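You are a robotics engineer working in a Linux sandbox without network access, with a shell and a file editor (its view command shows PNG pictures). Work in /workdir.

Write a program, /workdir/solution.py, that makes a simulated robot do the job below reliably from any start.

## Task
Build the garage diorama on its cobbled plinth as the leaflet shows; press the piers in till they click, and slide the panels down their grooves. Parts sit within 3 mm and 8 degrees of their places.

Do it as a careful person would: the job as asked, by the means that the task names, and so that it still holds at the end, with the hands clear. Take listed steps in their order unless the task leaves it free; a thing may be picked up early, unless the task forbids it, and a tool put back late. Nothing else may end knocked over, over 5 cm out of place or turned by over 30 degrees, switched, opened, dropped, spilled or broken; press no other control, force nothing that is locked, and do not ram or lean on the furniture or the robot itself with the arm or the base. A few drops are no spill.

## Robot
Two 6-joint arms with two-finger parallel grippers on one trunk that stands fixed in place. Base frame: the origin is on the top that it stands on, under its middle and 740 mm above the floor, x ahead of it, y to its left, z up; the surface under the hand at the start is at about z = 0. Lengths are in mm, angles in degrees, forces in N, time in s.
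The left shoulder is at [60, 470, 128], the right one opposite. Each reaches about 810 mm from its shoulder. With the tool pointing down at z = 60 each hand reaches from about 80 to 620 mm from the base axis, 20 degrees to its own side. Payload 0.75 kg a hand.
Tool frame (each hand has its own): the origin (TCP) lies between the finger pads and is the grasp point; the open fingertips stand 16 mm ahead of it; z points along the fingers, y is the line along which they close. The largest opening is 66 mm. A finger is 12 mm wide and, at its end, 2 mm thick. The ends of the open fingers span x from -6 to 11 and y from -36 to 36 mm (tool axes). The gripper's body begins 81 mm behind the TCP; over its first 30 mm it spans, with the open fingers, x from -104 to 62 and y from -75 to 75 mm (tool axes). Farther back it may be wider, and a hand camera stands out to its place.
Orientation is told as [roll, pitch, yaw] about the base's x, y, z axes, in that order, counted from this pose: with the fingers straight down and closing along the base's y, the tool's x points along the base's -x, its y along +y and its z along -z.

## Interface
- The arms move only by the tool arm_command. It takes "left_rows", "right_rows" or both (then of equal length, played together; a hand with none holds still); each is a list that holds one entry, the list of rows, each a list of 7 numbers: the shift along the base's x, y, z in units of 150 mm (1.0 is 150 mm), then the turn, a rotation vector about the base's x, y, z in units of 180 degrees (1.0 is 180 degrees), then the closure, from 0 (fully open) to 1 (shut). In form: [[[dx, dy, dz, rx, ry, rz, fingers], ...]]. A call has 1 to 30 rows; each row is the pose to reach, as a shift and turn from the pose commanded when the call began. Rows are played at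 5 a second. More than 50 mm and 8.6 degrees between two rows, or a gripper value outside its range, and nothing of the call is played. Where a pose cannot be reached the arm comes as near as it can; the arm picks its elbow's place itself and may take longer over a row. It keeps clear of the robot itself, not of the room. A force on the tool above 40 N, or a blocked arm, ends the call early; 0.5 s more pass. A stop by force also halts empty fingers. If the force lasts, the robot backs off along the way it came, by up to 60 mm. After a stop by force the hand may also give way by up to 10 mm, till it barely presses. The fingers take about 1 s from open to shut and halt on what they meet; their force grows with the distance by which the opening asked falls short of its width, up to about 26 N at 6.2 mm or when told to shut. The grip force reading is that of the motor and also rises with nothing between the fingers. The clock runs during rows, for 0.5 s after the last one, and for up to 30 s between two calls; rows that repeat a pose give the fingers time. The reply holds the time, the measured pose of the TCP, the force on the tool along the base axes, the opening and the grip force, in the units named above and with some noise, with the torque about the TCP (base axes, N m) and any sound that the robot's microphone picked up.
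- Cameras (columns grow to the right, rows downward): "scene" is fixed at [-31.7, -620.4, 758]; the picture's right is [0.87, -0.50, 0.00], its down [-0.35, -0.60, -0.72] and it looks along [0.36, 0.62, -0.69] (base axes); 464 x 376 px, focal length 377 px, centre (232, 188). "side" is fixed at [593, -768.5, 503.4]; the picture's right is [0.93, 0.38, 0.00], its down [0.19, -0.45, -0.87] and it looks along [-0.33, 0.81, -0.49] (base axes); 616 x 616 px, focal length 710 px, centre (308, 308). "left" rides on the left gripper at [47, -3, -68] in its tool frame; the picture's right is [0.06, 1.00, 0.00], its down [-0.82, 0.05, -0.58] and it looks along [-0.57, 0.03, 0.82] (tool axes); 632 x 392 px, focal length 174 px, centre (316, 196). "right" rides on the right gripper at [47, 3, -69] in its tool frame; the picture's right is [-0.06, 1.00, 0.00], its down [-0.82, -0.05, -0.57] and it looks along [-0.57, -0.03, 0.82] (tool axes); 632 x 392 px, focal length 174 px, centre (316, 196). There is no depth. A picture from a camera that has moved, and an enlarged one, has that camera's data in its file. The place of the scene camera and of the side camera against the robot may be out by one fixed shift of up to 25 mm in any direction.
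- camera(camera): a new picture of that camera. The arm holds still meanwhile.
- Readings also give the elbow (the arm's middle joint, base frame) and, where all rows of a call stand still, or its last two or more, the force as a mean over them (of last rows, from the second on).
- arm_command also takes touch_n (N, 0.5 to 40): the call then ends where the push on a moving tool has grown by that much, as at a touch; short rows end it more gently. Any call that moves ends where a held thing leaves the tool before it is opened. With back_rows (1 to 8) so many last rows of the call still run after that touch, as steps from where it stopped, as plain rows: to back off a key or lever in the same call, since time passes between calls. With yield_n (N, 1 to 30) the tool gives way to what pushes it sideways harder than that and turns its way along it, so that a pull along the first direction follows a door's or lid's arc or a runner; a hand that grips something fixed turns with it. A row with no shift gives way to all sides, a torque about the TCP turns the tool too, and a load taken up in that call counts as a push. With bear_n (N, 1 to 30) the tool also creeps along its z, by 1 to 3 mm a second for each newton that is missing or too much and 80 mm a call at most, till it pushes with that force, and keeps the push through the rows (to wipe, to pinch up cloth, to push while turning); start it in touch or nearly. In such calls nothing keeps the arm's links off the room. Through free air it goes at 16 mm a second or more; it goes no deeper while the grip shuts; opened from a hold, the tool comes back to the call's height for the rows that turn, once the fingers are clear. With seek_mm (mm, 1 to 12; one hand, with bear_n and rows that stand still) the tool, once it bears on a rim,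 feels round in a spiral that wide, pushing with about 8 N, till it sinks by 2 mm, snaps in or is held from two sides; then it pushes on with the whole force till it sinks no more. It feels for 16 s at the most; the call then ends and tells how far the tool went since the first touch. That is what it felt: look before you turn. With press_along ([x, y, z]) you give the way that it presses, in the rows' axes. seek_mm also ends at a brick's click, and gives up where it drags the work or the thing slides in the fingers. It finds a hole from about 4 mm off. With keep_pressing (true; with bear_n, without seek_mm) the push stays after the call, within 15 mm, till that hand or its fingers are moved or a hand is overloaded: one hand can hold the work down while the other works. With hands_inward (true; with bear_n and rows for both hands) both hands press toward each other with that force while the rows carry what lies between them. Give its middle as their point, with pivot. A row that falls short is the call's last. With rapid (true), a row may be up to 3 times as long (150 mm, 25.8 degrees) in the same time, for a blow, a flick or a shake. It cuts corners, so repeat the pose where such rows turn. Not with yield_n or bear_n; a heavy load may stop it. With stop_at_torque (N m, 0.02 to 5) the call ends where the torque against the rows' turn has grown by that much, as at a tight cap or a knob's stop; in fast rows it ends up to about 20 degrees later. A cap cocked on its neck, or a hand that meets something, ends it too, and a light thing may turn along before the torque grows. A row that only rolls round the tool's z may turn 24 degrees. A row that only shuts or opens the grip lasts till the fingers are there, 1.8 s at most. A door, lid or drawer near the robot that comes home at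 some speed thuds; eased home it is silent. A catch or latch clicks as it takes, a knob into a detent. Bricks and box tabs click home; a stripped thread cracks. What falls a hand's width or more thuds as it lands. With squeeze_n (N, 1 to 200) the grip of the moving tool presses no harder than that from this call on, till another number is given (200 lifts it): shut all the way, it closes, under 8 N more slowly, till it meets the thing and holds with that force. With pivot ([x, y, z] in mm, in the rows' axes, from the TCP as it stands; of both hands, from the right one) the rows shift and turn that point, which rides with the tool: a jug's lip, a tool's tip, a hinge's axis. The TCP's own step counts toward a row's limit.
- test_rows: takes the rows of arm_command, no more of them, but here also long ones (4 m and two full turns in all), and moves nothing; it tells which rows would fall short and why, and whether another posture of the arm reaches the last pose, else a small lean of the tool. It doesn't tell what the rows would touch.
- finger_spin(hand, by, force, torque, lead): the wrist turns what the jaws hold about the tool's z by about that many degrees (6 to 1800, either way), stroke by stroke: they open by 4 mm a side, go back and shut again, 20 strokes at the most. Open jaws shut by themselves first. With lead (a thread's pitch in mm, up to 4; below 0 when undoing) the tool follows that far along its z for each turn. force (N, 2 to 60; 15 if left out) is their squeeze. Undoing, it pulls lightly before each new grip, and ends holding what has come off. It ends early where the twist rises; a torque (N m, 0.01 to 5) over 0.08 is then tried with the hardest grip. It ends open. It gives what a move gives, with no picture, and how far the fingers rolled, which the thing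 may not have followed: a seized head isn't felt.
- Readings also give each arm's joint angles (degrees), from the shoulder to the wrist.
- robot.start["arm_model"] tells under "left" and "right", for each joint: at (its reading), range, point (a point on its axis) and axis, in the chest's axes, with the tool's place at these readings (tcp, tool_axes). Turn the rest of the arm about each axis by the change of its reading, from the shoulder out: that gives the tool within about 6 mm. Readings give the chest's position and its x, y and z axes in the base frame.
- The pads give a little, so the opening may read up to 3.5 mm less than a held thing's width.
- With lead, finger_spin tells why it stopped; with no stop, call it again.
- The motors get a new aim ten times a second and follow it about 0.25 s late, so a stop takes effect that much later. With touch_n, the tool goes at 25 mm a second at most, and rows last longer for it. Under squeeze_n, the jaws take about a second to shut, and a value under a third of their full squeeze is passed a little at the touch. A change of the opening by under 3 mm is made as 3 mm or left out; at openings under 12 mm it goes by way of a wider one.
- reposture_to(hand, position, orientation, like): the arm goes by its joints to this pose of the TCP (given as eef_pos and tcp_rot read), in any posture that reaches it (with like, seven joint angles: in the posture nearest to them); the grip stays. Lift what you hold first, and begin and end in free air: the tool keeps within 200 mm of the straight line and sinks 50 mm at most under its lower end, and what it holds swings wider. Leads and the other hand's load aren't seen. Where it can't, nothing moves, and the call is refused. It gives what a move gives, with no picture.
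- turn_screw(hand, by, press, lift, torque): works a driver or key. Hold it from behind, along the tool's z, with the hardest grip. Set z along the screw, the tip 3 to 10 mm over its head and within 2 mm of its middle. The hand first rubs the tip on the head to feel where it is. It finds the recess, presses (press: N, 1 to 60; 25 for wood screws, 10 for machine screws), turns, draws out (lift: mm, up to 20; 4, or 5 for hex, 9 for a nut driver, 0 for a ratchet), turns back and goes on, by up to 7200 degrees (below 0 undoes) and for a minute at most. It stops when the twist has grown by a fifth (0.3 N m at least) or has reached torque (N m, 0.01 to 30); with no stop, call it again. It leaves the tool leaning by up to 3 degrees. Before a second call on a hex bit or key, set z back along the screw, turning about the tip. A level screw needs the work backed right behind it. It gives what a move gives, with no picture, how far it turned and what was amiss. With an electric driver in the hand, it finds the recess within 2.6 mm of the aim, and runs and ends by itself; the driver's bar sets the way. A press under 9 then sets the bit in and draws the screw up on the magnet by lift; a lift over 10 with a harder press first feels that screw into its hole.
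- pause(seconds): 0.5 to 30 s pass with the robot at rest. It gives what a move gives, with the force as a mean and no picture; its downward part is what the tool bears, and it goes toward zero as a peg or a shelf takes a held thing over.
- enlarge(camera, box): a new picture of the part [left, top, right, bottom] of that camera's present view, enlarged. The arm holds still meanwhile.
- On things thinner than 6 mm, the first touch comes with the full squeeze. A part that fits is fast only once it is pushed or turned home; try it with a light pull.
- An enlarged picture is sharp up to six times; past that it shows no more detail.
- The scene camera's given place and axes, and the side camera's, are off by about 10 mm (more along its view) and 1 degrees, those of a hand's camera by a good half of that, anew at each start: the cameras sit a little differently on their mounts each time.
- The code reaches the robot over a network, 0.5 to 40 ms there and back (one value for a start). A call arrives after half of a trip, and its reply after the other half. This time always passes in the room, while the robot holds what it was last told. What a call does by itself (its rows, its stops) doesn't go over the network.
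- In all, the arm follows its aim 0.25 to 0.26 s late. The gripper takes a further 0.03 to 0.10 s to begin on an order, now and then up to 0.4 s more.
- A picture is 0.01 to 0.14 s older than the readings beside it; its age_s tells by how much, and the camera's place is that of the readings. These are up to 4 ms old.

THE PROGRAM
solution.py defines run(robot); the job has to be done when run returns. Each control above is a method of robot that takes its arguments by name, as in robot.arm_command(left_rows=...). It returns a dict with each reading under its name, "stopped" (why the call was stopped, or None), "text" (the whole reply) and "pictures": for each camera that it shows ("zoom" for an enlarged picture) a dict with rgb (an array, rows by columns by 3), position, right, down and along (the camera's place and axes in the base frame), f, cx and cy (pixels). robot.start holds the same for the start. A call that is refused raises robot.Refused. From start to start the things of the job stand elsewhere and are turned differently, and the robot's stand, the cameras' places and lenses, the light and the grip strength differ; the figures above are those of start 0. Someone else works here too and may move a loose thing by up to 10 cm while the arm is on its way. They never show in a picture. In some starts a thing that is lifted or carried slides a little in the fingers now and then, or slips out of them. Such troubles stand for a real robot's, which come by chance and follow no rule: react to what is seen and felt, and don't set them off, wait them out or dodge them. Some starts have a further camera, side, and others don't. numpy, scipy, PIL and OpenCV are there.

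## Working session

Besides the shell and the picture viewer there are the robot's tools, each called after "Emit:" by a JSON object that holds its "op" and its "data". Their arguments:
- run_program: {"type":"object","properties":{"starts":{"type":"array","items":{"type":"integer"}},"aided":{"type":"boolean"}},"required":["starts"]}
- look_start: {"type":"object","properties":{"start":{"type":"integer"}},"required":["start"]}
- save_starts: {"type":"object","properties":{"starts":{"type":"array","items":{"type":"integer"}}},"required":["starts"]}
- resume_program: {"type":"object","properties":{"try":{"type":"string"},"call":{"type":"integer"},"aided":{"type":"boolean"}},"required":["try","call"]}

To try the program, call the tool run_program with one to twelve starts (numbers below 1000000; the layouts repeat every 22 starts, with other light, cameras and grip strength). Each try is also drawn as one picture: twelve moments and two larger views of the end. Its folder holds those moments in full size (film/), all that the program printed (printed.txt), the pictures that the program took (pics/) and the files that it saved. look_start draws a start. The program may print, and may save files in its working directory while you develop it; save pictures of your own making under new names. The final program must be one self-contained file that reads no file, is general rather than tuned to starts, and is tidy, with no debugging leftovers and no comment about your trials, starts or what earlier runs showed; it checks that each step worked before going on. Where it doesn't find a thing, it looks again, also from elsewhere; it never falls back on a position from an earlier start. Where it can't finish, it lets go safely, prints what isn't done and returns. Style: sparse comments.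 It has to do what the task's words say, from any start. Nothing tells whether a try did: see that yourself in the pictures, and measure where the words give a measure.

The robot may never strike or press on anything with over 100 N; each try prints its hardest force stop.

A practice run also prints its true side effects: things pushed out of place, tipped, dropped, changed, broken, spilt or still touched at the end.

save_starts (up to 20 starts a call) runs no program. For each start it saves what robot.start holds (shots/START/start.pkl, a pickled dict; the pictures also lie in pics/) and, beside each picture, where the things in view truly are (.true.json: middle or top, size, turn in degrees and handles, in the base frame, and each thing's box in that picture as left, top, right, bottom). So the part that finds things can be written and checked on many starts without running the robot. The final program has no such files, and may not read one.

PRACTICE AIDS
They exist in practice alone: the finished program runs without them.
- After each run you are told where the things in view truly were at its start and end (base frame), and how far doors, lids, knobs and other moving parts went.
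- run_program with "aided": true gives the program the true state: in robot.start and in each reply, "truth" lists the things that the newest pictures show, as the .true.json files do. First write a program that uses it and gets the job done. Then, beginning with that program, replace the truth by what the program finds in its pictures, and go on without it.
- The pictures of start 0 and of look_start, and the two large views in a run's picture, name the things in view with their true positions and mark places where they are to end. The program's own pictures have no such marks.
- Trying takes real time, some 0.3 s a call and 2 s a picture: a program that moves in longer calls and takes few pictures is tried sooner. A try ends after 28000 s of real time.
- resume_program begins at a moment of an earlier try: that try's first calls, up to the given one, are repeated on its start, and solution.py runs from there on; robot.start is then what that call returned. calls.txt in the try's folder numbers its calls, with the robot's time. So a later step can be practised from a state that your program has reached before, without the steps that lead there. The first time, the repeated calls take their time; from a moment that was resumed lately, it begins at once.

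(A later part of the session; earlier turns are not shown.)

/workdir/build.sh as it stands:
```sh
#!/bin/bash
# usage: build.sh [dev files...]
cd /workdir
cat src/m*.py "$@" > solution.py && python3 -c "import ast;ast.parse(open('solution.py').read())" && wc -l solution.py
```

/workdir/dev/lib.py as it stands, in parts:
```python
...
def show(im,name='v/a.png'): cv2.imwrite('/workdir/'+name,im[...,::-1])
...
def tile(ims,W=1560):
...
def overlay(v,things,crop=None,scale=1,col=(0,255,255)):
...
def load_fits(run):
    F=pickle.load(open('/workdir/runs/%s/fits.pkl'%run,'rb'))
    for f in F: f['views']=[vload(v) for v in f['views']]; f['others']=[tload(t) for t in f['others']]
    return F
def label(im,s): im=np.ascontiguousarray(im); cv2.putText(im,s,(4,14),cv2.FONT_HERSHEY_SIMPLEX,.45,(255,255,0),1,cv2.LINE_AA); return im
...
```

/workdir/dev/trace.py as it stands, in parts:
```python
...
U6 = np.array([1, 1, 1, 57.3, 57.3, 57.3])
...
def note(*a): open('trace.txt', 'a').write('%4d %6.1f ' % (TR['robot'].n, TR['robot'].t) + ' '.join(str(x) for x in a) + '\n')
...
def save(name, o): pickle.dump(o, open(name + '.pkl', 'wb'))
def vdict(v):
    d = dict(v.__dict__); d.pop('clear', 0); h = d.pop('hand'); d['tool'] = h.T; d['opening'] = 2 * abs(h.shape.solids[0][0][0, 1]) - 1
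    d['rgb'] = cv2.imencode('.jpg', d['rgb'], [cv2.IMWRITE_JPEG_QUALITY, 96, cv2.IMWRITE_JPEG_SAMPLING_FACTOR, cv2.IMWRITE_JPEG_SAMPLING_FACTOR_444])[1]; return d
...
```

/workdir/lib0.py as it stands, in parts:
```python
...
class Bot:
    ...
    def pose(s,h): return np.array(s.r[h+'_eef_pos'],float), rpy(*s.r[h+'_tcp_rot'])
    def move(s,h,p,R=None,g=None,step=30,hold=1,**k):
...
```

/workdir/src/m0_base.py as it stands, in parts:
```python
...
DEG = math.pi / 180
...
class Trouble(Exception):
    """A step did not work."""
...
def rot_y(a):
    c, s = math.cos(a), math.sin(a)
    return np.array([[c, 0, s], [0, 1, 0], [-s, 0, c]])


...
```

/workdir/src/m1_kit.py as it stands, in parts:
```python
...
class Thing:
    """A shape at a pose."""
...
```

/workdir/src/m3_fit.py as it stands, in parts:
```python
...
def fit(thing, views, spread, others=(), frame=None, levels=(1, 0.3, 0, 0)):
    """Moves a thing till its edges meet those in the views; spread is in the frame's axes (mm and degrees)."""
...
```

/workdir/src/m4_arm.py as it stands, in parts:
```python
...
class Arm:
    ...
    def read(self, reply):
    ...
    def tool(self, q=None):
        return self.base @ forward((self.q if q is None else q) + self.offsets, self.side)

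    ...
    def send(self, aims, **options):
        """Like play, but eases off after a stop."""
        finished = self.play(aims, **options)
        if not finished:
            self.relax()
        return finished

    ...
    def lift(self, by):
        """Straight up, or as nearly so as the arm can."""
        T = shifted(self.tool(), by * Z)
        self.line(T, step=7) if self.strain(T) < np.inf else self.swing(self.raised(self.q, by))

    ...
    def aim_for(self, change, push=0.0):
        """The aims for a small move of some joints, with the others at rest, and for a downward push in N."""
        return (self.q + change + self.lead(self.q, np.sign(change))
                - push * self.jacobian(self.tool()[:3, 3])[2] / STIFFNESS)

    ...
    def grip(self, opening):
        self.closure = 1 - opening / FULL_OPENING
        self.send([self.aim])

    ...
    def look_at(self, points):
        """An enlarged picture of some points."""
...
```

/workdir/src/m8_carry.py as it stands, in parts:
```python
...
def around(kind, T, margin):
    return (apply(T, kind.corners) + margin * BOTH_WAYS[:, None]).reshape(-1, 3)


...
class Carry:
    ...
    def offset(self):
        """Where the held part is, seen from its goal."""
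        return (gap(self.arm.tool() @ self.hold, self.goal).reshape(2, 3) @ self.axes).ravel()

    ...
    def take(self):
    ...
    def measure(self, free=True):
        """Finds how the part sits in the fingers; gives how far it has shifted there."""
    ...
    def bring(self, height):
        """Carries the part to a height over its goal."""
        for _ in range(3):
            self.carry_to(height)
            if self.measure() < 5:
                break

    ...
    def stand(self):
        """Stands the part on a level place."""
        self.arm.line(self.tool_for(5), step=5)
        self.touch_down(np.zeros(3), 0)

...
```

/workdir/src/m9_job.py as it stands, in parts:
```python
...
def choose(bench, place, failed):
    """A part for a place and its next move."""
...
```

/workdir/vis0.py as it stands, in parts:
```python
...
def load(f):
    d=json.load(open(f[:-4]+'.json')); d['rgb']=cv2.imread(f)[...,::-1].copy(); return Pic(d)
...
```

Emit:
{"op": "run_program", "data": {"starts": [146,147,148,149,150,152]}}

```text
start 146: the program ran to its end; ended at 935 s after 674 calls; force stops 0; side effects: none; picture: runs/033_start146/film.png
truly, at the start (base frame, mm): long window panel middle [475.0, 370.0, 39.0], turned -90.0 degrees; garage door panel middle [400.0, 370.0, 39.0], turned -90.0 degrees; short window panel middle [475.0, 243.0, 39.0], turned -90.0 degrees; short window panel middle [400.0, 243.0, 39.0], turned -90.0 degrees; low yard panel middle [315.0, 370.0, 23.0], turned -90.0 degrees; low yard panel middle [315.0, 250.0, 23.0], turned -90.0 degrees; slate roof middle [508.0, -292.0, 28.0], turned 152.0 degrees; brick chimney middle [316.0, -399.0, 22.0], turned 61.0 degrees; petrol dispenser middle [325.0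, -275.0, 36.0], turned -90.0 degrees; street lantern post middle [325.0, -345.0, 58.0], turned -90.0 degrees; blue oil drum middle [178.0, -26.0, 13.0], turned 4.0 degrees; blue oil drum middle [120.0, -279.0, 13.0], turned 173.0 degrees; tall brick pier middle [243.0, 155.0, 43.0], turned -90.0 degrees; tall brick pier middle [243.0, 99.0, 43.0], turned -90.0 degrees; tall brick pier middle [243.0, 43.0, 43.0], turned -90.0 degrees; tall brick pier middle [243.0, -13.0, 43.0], turned -90.0 degrees
truly, at the end (base frame, mm): long window panel middle [465.0, 70.0, 63.0], turned 90.0 degrees; garage door panel middle [385.0, 70.0, 63.0], turned 90.0 degrees; short window panel middle [426.0, 125.0, 63.0], turned 180.0 degrees; short window panel middle [426.0, 15.0, 63.0], turned 0.0 degrees; low yard panel middle [425.0, -65.0, 47.0], turned 0.0 degrees; low yard panel middle [465.0, -25.0, 47.0], turned -90.0 degrees; slate roof middle [426.0, 70.0, 114.0], turned -90.0 degrees; brick chimney middle [426.0, 27.0, 140.0], turned 0.0 degrees; petrol dispenser middle [340.0, 27.0, 52.0], turned 90.0 degrees; street lantern post middle [338.0, 137.0, 74.0], turned 169.0 degrees; blue oil drum middle [423.0, -25.0, 34.0], turned -26.0 degrees; blue oil drum middle [344.0, -97.0, 34.0], turned -5.0 degrees; tall brick pier middle [385.0, 125.0, 59.0], turned 89.0 degrees; tall brick pier middle [465.0, 125.0, 59.0], turned 90.0 degrees; tall brick pier middle [465.0, 15.0, 59.0], turned 180.0 degrees; tall brick pier middle [385.0, 15.0, 59.0], turned -90.0 degrees
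The diorama is built.
S 0:i 1:i 2:i 3:i 4:.i 5:i 6:i 7:~i 8:ip 9:i 10:.*ii 11:.*i 12:~.~ipppp 13:ip 14:i 15:i 16:i 17:i | calls 674 t 934.9 real 2085

start 147: the program ran to its end; ended at 872 s after 670 calls; force stops 0; side effects: none; picture: runs/033_start147/film.png
truly, at the start (base frame, mm): long window panel middle [475.0, 370.0, 39.0], turned -90.0 degrees; garage door panel middle [400.0, 370.0, 39.0], turned -90.0 degrees; short window panel middle [475.0, 243.0, 39.0], turned -90.0 degrees; short window panel middle [400.0, 243.0, 39.0], turned -90.0 degrees; low yard panel middle [315.0, 370.0, 23.0], turned -90.0 degrees; low yard panel middle [315.0, 250.0, 23.0], turned -90.0 degrees; slate roof middle [430.0, -326.0, 28.0], turned -109.0 degrees; brick chimney middle [533.0, -281.0, 17.0], turned 108.0 degrees; petrol dispenser middle [325.0, -275.0, 36.0], turned -90.0 degrees; street lantern post middle [325.0, -345.0, 58.0], turned -90.0 degrees; blue oil drum middle [291.0, -376.0, 18.0], turned 161.0 degrees; blue oil drum middle [221.0, -56.0, 18.0], turned -164.0 degrees; tall brick pier middle [243.0, 155.0, 43.0], turned -90.0 degrees; tall brick pier middle [243.0, 99.0, 43.0], turned -90.0 degrees; tall brick pier middle [243.0, 43.0, 43.0], turned -90.0 degrees; tall brick pier middle [243.0, -13.0, 43.0], turned -90.0 degrees
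truly, at the end (base frame, mm): long window panel middle [465.0, 70.0, 63.0], turned 90.0 degrees; garage door panel middle [385.0, 70.0, 63.0], turned 91.0 degrees; short window panel middle [425.0, 125.0, 63.0], turned 0.0 degrees; short window panel middle [425.0, 15.0, 63.0], turned 0.0 degrees; low yard panel middle [425.0, -65.0, 47.0], turned 0.0 degrees; low yard panel middle [465.0, -25.0, 47.0], turned 90.0 degrees; slate roof middle [425.0, 70.0, 114.0], turned -90.0 degrees; brick chimney middle [425.0, 27.0, 140.0], turned 91.0 degrees; petrol dispenser middle [340.0, 27.0, 52.0], turned 90.0 degrees; street lantern post middle [338.0, 137.0, 74.0], turned 39.0 degrees; blue oil drum middle [345.0, -97.0, 34.0], turned -173.0 degrees; blue oil drum middle [422.0, -25.0, 34.0], turned 89.0 degrees; tall brick pier middle [385.0, 125.0, 59.0], turned 180.0 degrees; tall brick pier middle [465.0, 125.0, 59.0], turned 90.0 degrees; tall brick pier middle [385.0, 15.0, 59.0], turned 180.0 degrees; tall brick pier middle [465.0, 15.0, 59.0], turned -90.0 degrees
The diorama is built.
S 0:i 1:i 2:i 3:i 4:i 5:~.*i 6:i 7:i 8:.~i 9:i 10:.*iipp 11:.*~i 12:i 13:i 14:.i 15:.i 16:i 17:i | calls 670 t 872.1 real 1959

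start 148: the program ran to its end; ended at 1064 s after 688 calls; force stops 0; side effects: none; picture: runs/033_start148/film.png
truly, at the start (base frame, mm): long window panel middle [475.0, 370.0, 39.0], turned -90.0 degrees; garage door panel middle [400.0, 370.0, 39.0], turned -90.0 degrees; short window panel middle [475.0, 243.0, 39.0], turned -90.0 degrees; short window panel middle [400.0, 243.0, 39.0], turned -90.0 degrees; low yard panel middle [315.0, 370.0, 23.0], turned -90.0 degrees; low yard panel middle [315.0, 250.0, 23.0], turned -90.0 degrees; slate roof middle [444.0, -356.0, 28.0], turned -158.0 degrees; brick chimney middle [534.0, -229.0, 17.0], turned -179.0 degrees; petrol dispenser middle [325.0, -275.0, 36.0], turned -90.0 degrees; street lantern post middle [325.0, -345.0, 58.0], turned -90.0 degrees; blue oil drum middle [271.0, -173.0, 18.0], turned 90.0 degrees; blue oil drum middle [280.0, -203.0, 18.0], turned 173.0 degrees; tall brick pier middle [243.0, 155.0, 43.0], turned -90.0 degrees; tall brick pier middle [243.0, 99.0, 43.0], turned -90.0 degrees; tall brick pier middle [243.0, 43.0, 43.0], turned -90.0 degrees; tall brick pier middle [243.0, -13.0, 43.0], turned -90.0 degrees
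truly, at the end (base frame, mm): long window panel middle [465.0, 72.0, 63.0], turned 90.0 degrees; garage door panel middle [385.0, 71.0, 63.0], turned 91.0 degrees; short window panel middle [424.0, 127.0, 63.0], turned 0.0 degrees; short window panel middle [425.0, 17.0, 63.0], turned 1.0 degrees; low yard panel middle [466.0, -23.0, 47.0], turned -90.0 degrees; low yard panel middle [322.0, 69.0, 31.0], turned -121.0 degrees; slate roof middle [444.0, -356.0, 28.0], turned -158.0 degrees; brick chimney middle [534.0, -229.0, 17.0], turned -179.0 degrees; petrol dispenser middle [325.0, -275.0, 36.0], turned -90.0 degrees; street lantern post middle [325.0, -345.0, 58.0], turned -90.0 degrees; blue oil drum middle [271.0, -173.0, 18.0], turned 90.0 degrees; blue oil drum middle [280.0, -203.0, 18.0], turned 173.0 degrees; tall brick pier middle [384.0, 127.0, 59.0], turned 90.0 degrees; tall brick pier middle [464.0, 127.0, 59.0], turned 1.0 degrees; tall brick pier middle [465.0, 17.0, 59.0], turned -180.0 degrees; tall brick pier middle [385.0, 16.0, 59.0], turned 180.0 degrees
Starting the step again, as the yard panel is not where it was put.
missing ['yard panel']
missing ['yard panel']
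Stopped, as no yard panel is to be seen.
Not done: yard panel, roof, chimney, drum, drum, pump, lantern.
S 0:i 1:i 2:i 3:i 4:~i 5:~.*~i 6:i 7:i 8:.i 9:ip 10:.*GS.*iippppp 11:S | calls 688 t 1064.0 real 2173

start 149: the program ran to its end; ended at 847 s after 556 calls; force stops 0; side effects: none; picture: runs/033_start149/film.png
truly, at the start (base frame, mm): long window panel middle [475.0, 370.0, 39.0], turned -90.0 degrees; garage door panel middle [400.0, 370.0, 39.0], turned -90.0 degrees; short window panel middle [475.0, 243.0, 39.0], turned -90.0 degrees; short window panel middle [400.0, 243.0, 39.0], turned -90.0 degrees; low yard panel middle [315.0, 370.0, 23.0], turned -90.0 degrees; low yard panel middle [315.0, 250.0, 23.0], turned -90.0 degrees; slate roof middle [517.0, -374.0, 27.0], turned -162.0 degrees; brick chimney middle [332.0, -236.0, 22.0], turned 75.0 degrees; petrol dispenser middle [325.0, -275.0, 36.0], turned -90.0 degrees; street lantern post middle [325.0, -345.0, 58.0], turned -90.0 degrees; blue oil drum middle [87.0, -29.0, 13.0], turned -17.0 degrees; blue oil drum middle [205.0, -101.0, 18.0], turned -176.0 degrees; tall brick pier middle [243.0, 155.0, 43.0], turned -90.0 degrees; tall brick pier middle [243.0, 99.0, 43.0], turned -90.0 degrees; tall brick pier middle [243.0, 43.0, 43.0], turned -90.0 degrees; tall brick pier middle [243.0, -13.0, 43.0], turned -90.0 degrees
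truly, at the end (base frame, mm): long window panel middle [465.0, 70.0, 63.0], turned 90.0 degrees; garage door panel middle [385.0, 70.0, 63.0], turned 90.0 degrees; short window panel middle [425.0, 125.0, 63.0], turned 180.0 degrees; short window panel middle [425.0, 15.0, 63.0], turned 180.0 degrees; low yard panel middle [465.0, -25.0, 47.0], turned 90.0 degrees; low yard panel middle [289.0, 40.0, 7.0], turned -89.0 degrees; slate roof middle [517.0, -374.0, 27.0], turned -162.0 degrees; brick chimney middle [332.0, -236.0, 22.0], turned 75.0 degrees; petrol dispenser middle [325.0, -275.0, 36.0], turned -90.0 degrees; street lantern post middle [325.0, -345.0, 58.0], turned -90.0 degrees; blue oil drum middle [87.0, -29.0, 13.0], turned -17.0 degrees; blue oil drum middle [205.0, -101.0, 18.0], turned -176.0 degrees; tall brick pier middle [385.0, 125.0, 59.0], turned 0.0 degrees; tall brick pier middle [465.0, 125.0, 59.0], turned 90.0 degrees; tall brick pier middle [385.0, 15.0, 59.0], turned -180.0 degrees; tall brick pier middle [465.0, 15.0, 59.0], turned 179.0 degrees
Starting the step again, as the yard panel has moved.
Starting the step again, as the fingers miss the yard panel.
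missing ['yard panel']
Starting the step again, as the yard panel has moved.
Stopped, as no yard panel is within reach.
Not done: yard panel, roof, chimney, drum, drum, pump, lantern.
S 0:i 1:i 2:i 3:i 4:.*i 5:.*i 6:i 7:i 8:~i 9:i 10:.*GSGS.*GSii 11: | calls 556 t 846.8 real 1786

start 150: the program ran to its end; ended at 859 s after 642 calls; force stops 0; side effects: none; picture: runs/033_start150/film.png
truly, at the start (base frame, mm): long window panel middle [475.0, 370.0, 39.0], turned -90.0 degrees; garage door panel middle [400.0, 370.0, 39.0], turned -90.0 degrees; short window panel middle [475.0, 243.0, 39.0], turned -90.0 degrees; short window panel middle [400.0, 243.0, 39.0], turned -90.0 degrees; low yard panel middle [315.0, 370.0, 23.0], turned -90.0 degrees; low yard panel middle [315.0, 250.0, 23.0], turned -90.0 degrees; slate roof middle [474.0, -269.0, 28.0], turned 175.0 degrees; brick chimney middle [466.0, -354.0, 22.0], turned -161.0 degrees; petrol dispenser middle [325.0, -275.0, 36.0], turned -90.0 degrees; street lantern post middle [325.0, -345.0, 58.0], turned -90.0 degrees; blue oil drum middle [195.0, 103.0, 18.0], turned 41.0 degrees; blue oil drum middle [112.0, -271.0, 13.0], turned -65.0 degrees; tall brick pier middle [243.0, 155.0, 43.0], turned -90.0 degrees; tall brick pier middle [243.0, 99.0, 43.0], turned -90.0 degrees; tall brick pier middle [243.0, 43.0, 43.0], turned -90.0 degrees; tall brick pier middle [243.0, -13.0, 43.0], turned -90.0 degrees
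truly, at the end (base frame, mm): long window panel middle [465.0, 70.0, 63.0], turned 90.0 degrees; garage door panel middle [385.0, 70.0, 63.0], turned 90.0 degrees; short window panel middle [425.0, 125.0, 63.0], turned 0.0 degrees; short window panel middle [425.0, 15.0, 63.0], turned 0.0 degrees; low yard panel middle [425.0, -65.0, 47.0], turned 0.0 degrees; low yard panel middle [465.0, -25.0, 47.0], turned -90.0 degrees; slate roof middle [425.0, 70.0, 114.0], turned -90.0 degrees; brick chimney middle [426.0, 28.0, 140.0], turned -180.0 degrees; petrol dispenser middle [340.0, 27.0, 52.0], turned 90.0 degrees; street lantern post middle [338.0, 137.0, 74.0], turned 69.0 degrees; blue oil drum middle [422.0, -25.0, 34.0], turned 39.0 degrees; blue oil drum middle [344.0, -97.0, 34.0], turned -20.0 degrees; tall brick pier middle [385.0, 125.0, 59.0], turned 0.0 degrees; tall brick pier middle [465.0, 125.0, 59.0], turned 90.0 degrees; tall brick pier middle [385.0, 15.0, 59.0], turned 0.0 degrees; tall brick pier middle [465.0, 15.0, 59.0], turned -180.0 degrees
The diorama is built.
S 0:i 1:i 2:i 3:i 4:.*i 5:i 6:i 7:i 8:i 9:i 10:.*ii 11:.*i 12:~i 13:i 14:i 15:i 16:i 17:i | calls 642 t 859.3 real 1939

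start 152: the program ran to its end; ended at 947 s after 708 calls; force stops 0; side effects: none; picture: runs/033_start152/film.png
truly, at the start (base frame, mm): long window panel middle [475.0, 370.0, 39.0], turned -90.0 degrees; garage door panel middle [400.0, 370.0, 39.0], turned -90.0 degrees; short window panel middle [475.0, 243.0, 39.0], turned -90.0 degrees; short window panel middle [400.0, 243.0, 39.0], turned -90.0 degrees; low yard panel middle [315.0, 370.0, 23.0], turned -90.0 degrees; low yard panel middle [315.0, 250.0, 23.0], turned -90.0 degrees; slate roof middle [510.0, -324.0, 28.0], turned -163.0 degrees; brick chimney middle [364.0, -408.0, 22.0], turned 139.0 degrees; petrol dispenser middle [325.0, -275.0, 36.0], turned -90.0 degrees; street lantern post middle [325.0, -345.0, 58.0], turned -90.0 degrees; blue oil drum middle [122.0, -78.0, 13.0], turned 145.0 degrees; blue oil drum middle [268.0, -189.0, 18.0], turned 110.0 degrees; tall brick pier middle [243.0, 155.0, 43.0], turned -90.0 degrees; tall brick pier middle [243.0, 99.0, 43.0], turned -90.0 degrees; tall brick pier middle [243.0, 43.0, 43.0], turned -90.0 degrees; tall brick pier middle [243.0, -13.0, 43.0], turned -90.0 degrees
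truly, at the end (base frame, mm): long window panel middle [465.0, 70.0, 63.0], turned 90.0 degrees; garage door panel middle [385.0, 69.0, 63.0], turned 90.0 degrees; short window panel middle [425.0, 124.0, 63.0], turned 0.0 degrees; short window panel middle [425.0, 15.0, 63.0], turned 0.0 degrees; low yard panel middle [425.0, -66.0, 47.0], turned 0.0 degrees; low yard panel middle [465.0, -26.0, 47.0], turned 90.0 degrees; slate roof middle [426.0, 70.0, 114.0], turned -90.0 degrees; brick chimney middle [425.0, 28.0, 140.0], turned 90.0 degrees; petrol dispenser middle [340.0, 26.0, 52.0], turned 90.0 degrees; street lantern post middle [338.0, 137.0, 74.0], turned 170.0 degrees; blue oil drum middle [344.0, -97.0, 34.0], turned 38.0 degrees; blue oil drum middle [422.0, -25.0, 34.0], turned -116.0 degrees; tall brick pier middle [385.0, 125.0, 59.0], turned 0.0 degrees; tall brick pier middle [465.0, 125.0, 59.0], turned 90.0 degrees; tall brick pier middle [465.0, 15.0, 59.0], turned 180.0 degrees; tall brick pier middle [385.0, 15.0, 59.0], turned -90.0 degrees
The diorama is built.
S 0:i 1:i 2:i 3:i 4:.*i 5:.*i 6:i 7:i 8:i 9:i 10:.*iipp 11:.*i 12:.*i 13:ippp 14:i 15:i 16:i 17:i | calls 708 t 946.6 real 2120
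```

```bash
cd /workdir; for r in 148 149; do awk '/==== step 10/{p=1} /==== step 11/{p=0} p' runs/033_start$r/trace.txt | grep -v " up \[" | cut -c1-170 | head -$([ $r = 148 ] && echo 22 || echo 62); echo; done
```

```text
 442  610.0 ==== step 10 yard panel
 442  610.0 MOVE yard panel left cost 0.0 [-39. 235.  23.] lean 5 az 90 -> [-15.  45.  29.] lean 5 az 60 STATION 
 444  615.2    fit#96 approach 0.38 [-0.39  0.15 -0.01 -0.03  0.19 -0.33]
 445  616.6         settle True 0 [ 0.73  0.57 -0.81  0.02 -0.13  0.24] q3 117
 449  619.3    fit#97 measure 0.39 [-0.65 -0.09 -0.05  0.04 -0.11 -0.19]
 449  619.3    took w 2.7 [-1.42 -0.09  0.74  0.04 -0.23 -0.19]
 451  623.0    fit#98 measure 0.44 [-0.71 -0.14 -0.05  0.07 -0.21 -0.24]
 453  625.2         settle True 1 [-0.03  0.34 -0.18 -0.01 -0.17 -0.17] q3 71
 455  627.1    touch False aim [0. 0. 0.] off [-0.65  0.39  0.06  0.04 -0.12  0.1 ] Fz 7 calls 3
 459  630.2    fit#99 confirm 0.13 [-2.85  2.14  0.18  0.02  0.76 -1.85]
 459  630.2    fit#100 confirm 0.13 [-3.01  1.4   0.04  0.55  0.96 -1.97]
 459  630.2    fit#101 confirm 0.15 [-1.87  2.44  0.6   0.83  1.09 -2.62]
 465  640.9    fit#102 confirm 0.11 [-4.79  1.04 -0.42 -0.37  1.42 -0.29]
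 465  640.9    fit#103 confirm 0.07 [-2.58  0.66  0.22  0.15  0.38  0.31]
 465  640.9    fit#104 confirm 0.07 [-1.49  1.77  0.18 -0.08  0.47 -1.09]
 465  640.9    TROUBLE in confirm the yard panel is not where it was put
 465  640.9    GIVE BACK False
 496  702.9 searched [-165. -106.  174.  220.] 12 views; missing ['yard panel']
 496  702.9 MOVE yard panel left cost 0.0 [-40. 355.  23.] lean 5 az 90 -> [-15.  45.  29.] lean 5 az 60 STATION 
 499  717.6    fit#105 approach 0.47 [-0.21  0.84  0.02  0.1  -0.1  -0.43]
 500  719.0         settle True 0 [ 0.21 -0.21 -0.16 -0.08  0.08 -0.22] q3 131
 504  721.7    fit#106 measure 0.54 [ 0.01 -0.27 -0.02  0.13 -0.1  -0.12]

 403  578.2 ==== step 10 yard panel
 403  578.2 MOVE yard panel left cost 0.0 [-40. 235.  23.] lean 0 az -90 -> [-75.  30.   5.] lean 0 az -90 STATION 
 405  583.9    fit#97 approach 0.47 [-0.18  0.12 -0.03 -0.09 -0.01  0.14]
 406  585.3         settle True 0 [-0.04  0.06  0.22 -0.06  0.09 -0.11] q3 119
 410  588.0    fit#98 measure 0.44 [-0.02  0.04  0.16  0.    0.15  0.1 ]
 410  588.0    took w 2.9 [-0.21  0.04 -0.46  0.    0.09  0.1 ]
 412  591.1    fit#99 measure 0.45 [-0.06 -0.02  0.28 -0.    0.15  0.12]
 414  593.2         settle True 1 [-0.25  0.14  0.81  0.01 -0.13 -0.14] q3 81
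 416  595.2    touch False aim [0. 0. 0.] off [ 0.45 -0.77 -0.09 -0.05  0.07  0.14] Fz 7 calls 3
 420  599.2    fit#100 confirm 0.24 [ 0.55 -1.76  0.08 -0.41  0.18  0.8 ]
 420  599.2    fit#101 confirm 0.24 [ 0.61 -1.39  0.   -0.37  0.21  0.73]
 420  599.2    fit#102 confirm 0.23 [ 0.64 -1.01  0.04 -0.04  0.23  0.59]
 420  599.2 MOVE yard panel right cost 0.0 [-74.  28.  23.] lean 30 az 90 -> [110. -39.  29.] lean 30 az 90 goal 
 423  610.2    fit#103 approach 0.18 [ 0.71  0.15 -0.03  0.12  0.1   0.64]
 423  610.2    fit#104 approach 0.24 [-4.87  0.21  0.01  0.6   1.77  0.47]
 423  610.2    TROUBLE in approach the yard panel has moved
 423  610.2    GIVE BACK False
 440  643.5 searched [-224. -123.   77.  178.] 6 views; missing []
 440  643.5 MOVE yard panel right cost 0.0 [ 63. -71.  47.] lean 25 az 177 -> [110. -39.  29.] lean 25 az -90 goal 
 444  658.8    fit#105 approach 0.37 [-1.32 -1.64 -0.05  0.06 -0.04  3.04]
 445  660.2         settle True 0 [ 0.53 -0.35  0.61  0.11 -0.12 -0.08] q3 78
 446  661.1    TROUBLE in take the fingers miss the yard panel
 446  661.1    GIVE BACK False
 476  715.9 searched [ -95. -223.  211.   78.] 12 views; missing ['yard panel']
 476  715.9 MOVE yard panel left cost 0.0 [-40. 355.  23.] lean 10 az 90 -> [-75.  30.   5.] lean 10 az -90 STATION 
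 479  727.5    fit#106 approach 0.42 [-0.28  0.21  0.06  0.03  0.06 -0.19]
 480  728.9         settle True 0 [ 0.28 -0.   -0.08  0.02 -0.17 -0.23] q3 130
 484  731.5    fit#107 measure 0.54 [-0.41  0.01  0.18 -0.04 -0.27  0.14]
 484  731.5    took w 2.9 [ 0.17  0.01 -0.16 -0.04 -0.09  0.14]
 487  739.4    fit#108 measure 0.44 [-0.43 -0.09  0.21 -0.05 -0.29  0.33]
 490  742.2         settle True 2 [-0.01  0.35 -0.54 -0.17 -0.23  0.14] q3 90
 496  748.5    touch False aim [0. 0. 0.] off [ 1.92 -5.04  3.65 -0.46 -0.07 -0.12] Fz 21 calls 8
 500  751.7    fit#109 confirm 0.31 [ 1.15 -0.71  0.12  0.46  1.68  0.07]
 500  751.7    fit#110 confirm 0.29 [ 1.64 -0.15  0.17 -0.04  0.59  0.77]
 500  751.7    fit#111 confirm 0.33 [ 1.46 -3.95  0.63 -0.19  0.93  0.75]
 500  751.7 MOVE yard panel right cost 0.0 [-74.  29.  23.] lean 25 az -90 -> [110. -39.  29.] lean 25 az -90 goal 
 503  761.1    fit#112 approach 0.27 [ 0.85  0.99  0.05 -0.03  0.05 -0.37]
 503  761.1    fit#113 approach 0.25 [ 0.8   1.16  0.03 -0.02  0.22 -0.5 ]
 503  761.1    TROUBLE in approach the yard panel has moved
 503  761.1    GIVE BACK False
 520  798.8 searched [-224. -125.   76.  179.] 6 views; missing []
 520  798.8 MOVE yard panel right cost 0.0 [-73.  25.  25.] lean 30 az 90 -> [110. -39.  29.] lean 30 az 90 goal 
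 523  813.1    fit#114 approach 0.34 [ 0.76 -0.74  0.01 -0.03  0.1  -0.17]
 524  814.5         settle True 0 [ 0.47 -0.15  0.1  -0.15  0.16 -0.3 ] q3 88
 528  817.1    fit#115 measure 0.30 [-2.02 -0.18 -0.26 -0.02 -0.33 -0.27]
 528  817.1    took w 2.9 [-2.16 -0.18 -0.99 -0.02 -0.17 -0.27]
 530  820.3    fit#116 measure 0.41 [-2.22 -0.17 -0.2  -0.02 -0.51 -0.28]
 532  820.3    fit#117 track 0.69 [-0.14 -0.52  0.08 -0.   -0.02  0.12]
 539  826.8         settle True 6 [-0.07  0.53  1.03  0.23 -0.01  0.02] q3 55
 542  828.7    touch True aim [0. 0. 0.] off [-0.44 -0.21 -3.07  0.14 -0.04  0.03] Fz 4 calls 9
 544  831.0         settle True 1 [-0.08 -0.23  0.08 -0.12  0.11 -0.03] q3 59
 547  834.0    !!  heard: pop
 548  834.0    touch True aim [0. 0. 0.] off [ 0.24 -0.14 -7.2   0.18 -0.28  0.07] Fz 2 calls 5
 549  836.0    !!  heard: snap
 550  836.8    slide True [-0.1  -0.76 -0.17 -0.16  0.02  0.02] F [ 7.2  6.8 -2.6] unlatched 0
 555  839.9    fit#118 track 0.68 [ 0.13  0.34  0.13  0.04 -0.01 -0.01]
 555  839.9    fit#119 confirm 0.54 [-0.22 -0.25  0.31 -0.01 -0.02  0.09]
 555  839.9    fit#120 confirm 0.54 [-0.12 -0.99 -0.49 -0.44  0.    0.08]
 555  839.9    fit#121 confirm 0.29 [-0.   -0.83 -0.49  0.73 -0.01  0.07]
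```

```bash
cd /workdir && export OMP_NUM_THREADS=1; cat > dev/t_fall.py <<'E'
exec(open('/workdir/dev/lib.py').read())
ims=[]
for run,idx,n in (('033_start148',(98,99),455),('033_start149',(99,100),416)):
    F=load_fits(run)
    for i in idx: ims.append(label(overlay(F[i]['views'][-1],[],scale=.6),'%s %d %s'%(run[-3:],i,F[i]['who'])))
    L=pickle.load(open('/workdir/runs/%s/log.pkl'%run,'rb'))
    for e in L[n-3:n+3]:
        r=e['reply']; print(e['n'],e['name'],{k:(len(v[0]) if 'rows' in k else 0) for k,v in e['args'].items() if 'rows' in k},r.get('left_eef_pos'),r.get('left_tcp_rot'),r.get('left_width'),r.get('left_contact_force'),r.get('heard'))
show(tile(ims))
E
python3 dev/t_fall.py
```

```text
453 reposture_to {} [342.4, 60.6, 68.7] [0.1, -6.1, 59.3] 2.7 [-3.2, 5.0, 2.2] None
454 arm_command {'left_rows': 1} [342.4, 60.7, 65.4] [0.4, -6.2, 59.2] 2.7 [-4.8, 6.9, 3.8] None
455 arm_command {'left_rows': 3} [342.5, 60.6, 65.4] [0.4, -6.3, 59.2] 2.7 [-1.5, 2.9, 6.9] None
456 arm_command {'left_rows': 1} [342.4, 60.7, 65.3] [0.4, -6.3, 59.2] 2.7 [1.7, -3.3, -1.0] None
457 arm_command {'left_rows': 1} [342.4, 60.7, 65.3] [0.4, -6.3, 59.2] 17.9 [2.7, -2.3, -2.1] None
458 arm_command {'left_rows': 5} [342.7, 59.8, 90.1] [0.3, -6.3, 59.0] 17.9 [0.3, 0.0, -6.5] None
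414 reposture_to {} [281.3, 40.6, 43.2] [1.3, 0.6, -89.0] 2.9 [-2.2, 3.3, 1.8] None
415 arm_command {'left_rows': 1} [281.1, 40.6, 40.7] [1.2, 0.8, -89.1] 2.9 [-2.4, 6.2, 4.2] None
416 arm_command {'left_rows': 3} [281.2, 40.5, 40.7] [1.2, 0.9, -89.0] 2.9 [-5.7, 9.8, 7.3] None
417 arm_command {'left_rows': 1} [281.3, 40.8, 40.8] [1.3, 1.0, -89.1] 2.9 [-2.4, 6.3, -2.4] None
418 arm_command {'left_rows': 1} [281.6, 41.0, 40.8] [1.4, 1.1, -89.2] 17.9 [-3.4, 6.8, -2.6] None
419 arm_command {'left_rows': 5} [282.7, 40.0, 66.0] [1.4, 1.1, -89.1] 17.9 [0.8, -2.3, -4.9] None
```

View /workdir/v/a.png

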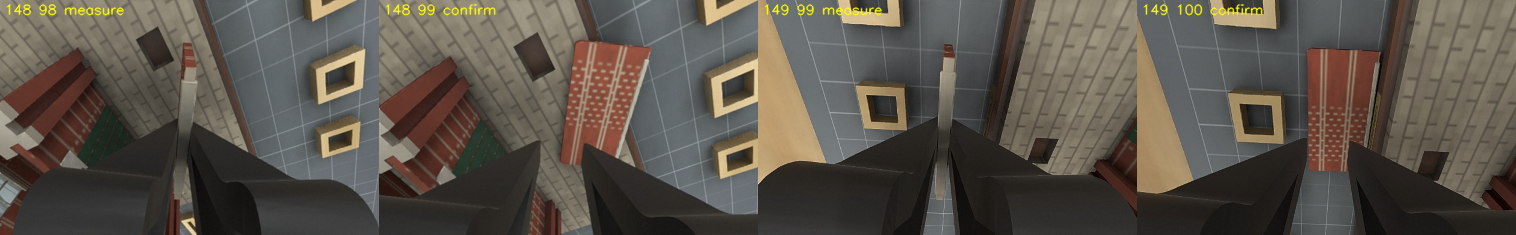

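```bash
cd /workdir && cat dev/res.py; cat > dev/d11.py <<'E'


def install(bench, place):
    c = choose(bench, place, []); arm = c.arm; out = []
    c.take(); c.bring(14)
    for k in range(48):
        mode = k % 2
        c.stand(); f = arm.force; arm.send([arm.aim_for(np.zeros(6))]); T = arm.tool() @ c.hold; w = 0
        if mode:
            arm.grip(7); arm.send([arm.aim] * 3); w = arm.opening
        arm.grip(c.move.opening); arm.send([arm.aim] * 2)
        v = arm.look_at(around(c.kind, T, 8))
        fs = [fit(Thing(c.kind, T @ pose(R=rot_y(a * DEG))), [v], [0.7, 0.7, 0.4, 0.3, 1.5, 1], c.others, T) for a in (0, -11, 11)]
        best = int(np.argmax([t.fit for t in fs]))
        out.append(dict(mode=mode, view=vdict(v), T=T, fits=[t.fit for t in fs], force=f, w=w, off=c.offset()))
        note('RELEASE', mode, best, np.array([t.fit for t in fs]), 'w', w, 'F', f @ c.axes, c.offset() * U6)
        arm.grip(0); arm.lift(9)
        c.expected = c.hold; c.views = []; c.measure()
    save('release', out)
    for m in (0, 1): print(m, ''.join(str(int(np.argmax(o['fits']))) for o in out if o['mode'] == m))
    raise Trouble('dev stop')
E
python3 dev/res.py 033_start149 10; ./build.sh dev/trace.py dev/_res.py dev/d11.py
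```

```text
# usage: res.py RUN STEP -> writes dev/_res.py, prints the call number
import sys,pickle,zlib,base64
D=pickle.load(open('/workdir/runs/%s/states.pkl'%sys.argv[1],'rb'))[int(sys.argv[2])]
open('/workdir/dev/_res.py','w').write('\nRESUME = %r\n'%base64.b64encode(zlib.compress(pickle.dumps((int(sys.argv[2]),D)),9)))
print('call',D['n'])
call 403
2063 solution.py
```

```bash
cd /workdir && ls && cat dev/d11.py
```

```text
build.sh
dev
e1.py
e2.py
e3.py
e4.py
e5.py
kin0.py
kinl.py
lib0.py
mont.py
pics
poses6.pkl
runs
shots
solution.py
src
start0
t1.py
t2.py
t3.py
t4.py
t5.py
t6.py
t7.py
t8.py
t9.py
tab.py
v
vis0.py
vis1.py


def install(bench, place):
    c = choose(bench, place, []); arm = c.arm; out = []
    c.take(); c.bring(14)
    for k in range(48):
        mode = k % 2
        c.stand(); f = arm.force; arm.send([arm.aim_for(np.zeros(6))]); T = arm.tool() @ c.hold; w = 0
        if mode:
            arm.grip(7); arm.send([arm.aim] * 3); w = arm.opening
        arm.grip(c.move.opening); arm.send([arm.aim] * 2)
        v = arm.look_at(around(c.kind, T, 8))
        fs = [fit(Thing(c.kind, T @ pose(R=rot_y(a * DEG))), [v], [0.7, 0.7, 0.4, 0.3, 1.5, 1], c.others, T) for a in (0, -11, 11)]
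        best = int(np.argmax([t.fit for t in fs]))
        out.append(dict(mode=mode, view=vdict(v), T=T, fits=[t.fit for t in fs], force=f, w=w, off=c.offset()))
        note('RELEASE', mode, best, np.array([t.fit for t in fs]), 'w', w, 'F', f @ c.axes, c.offset() * U6)
        arm.grip(0); arm.lift(9)
        c.expected = c.hold; c.views = []; c.measure()
    save('release', out)
    for m in (0, 1): print(m, ''.join(str(int(np.argmax(o['fits']))) for o in out if o['mode'] == m))
    raise Trouble('dev stop')
```

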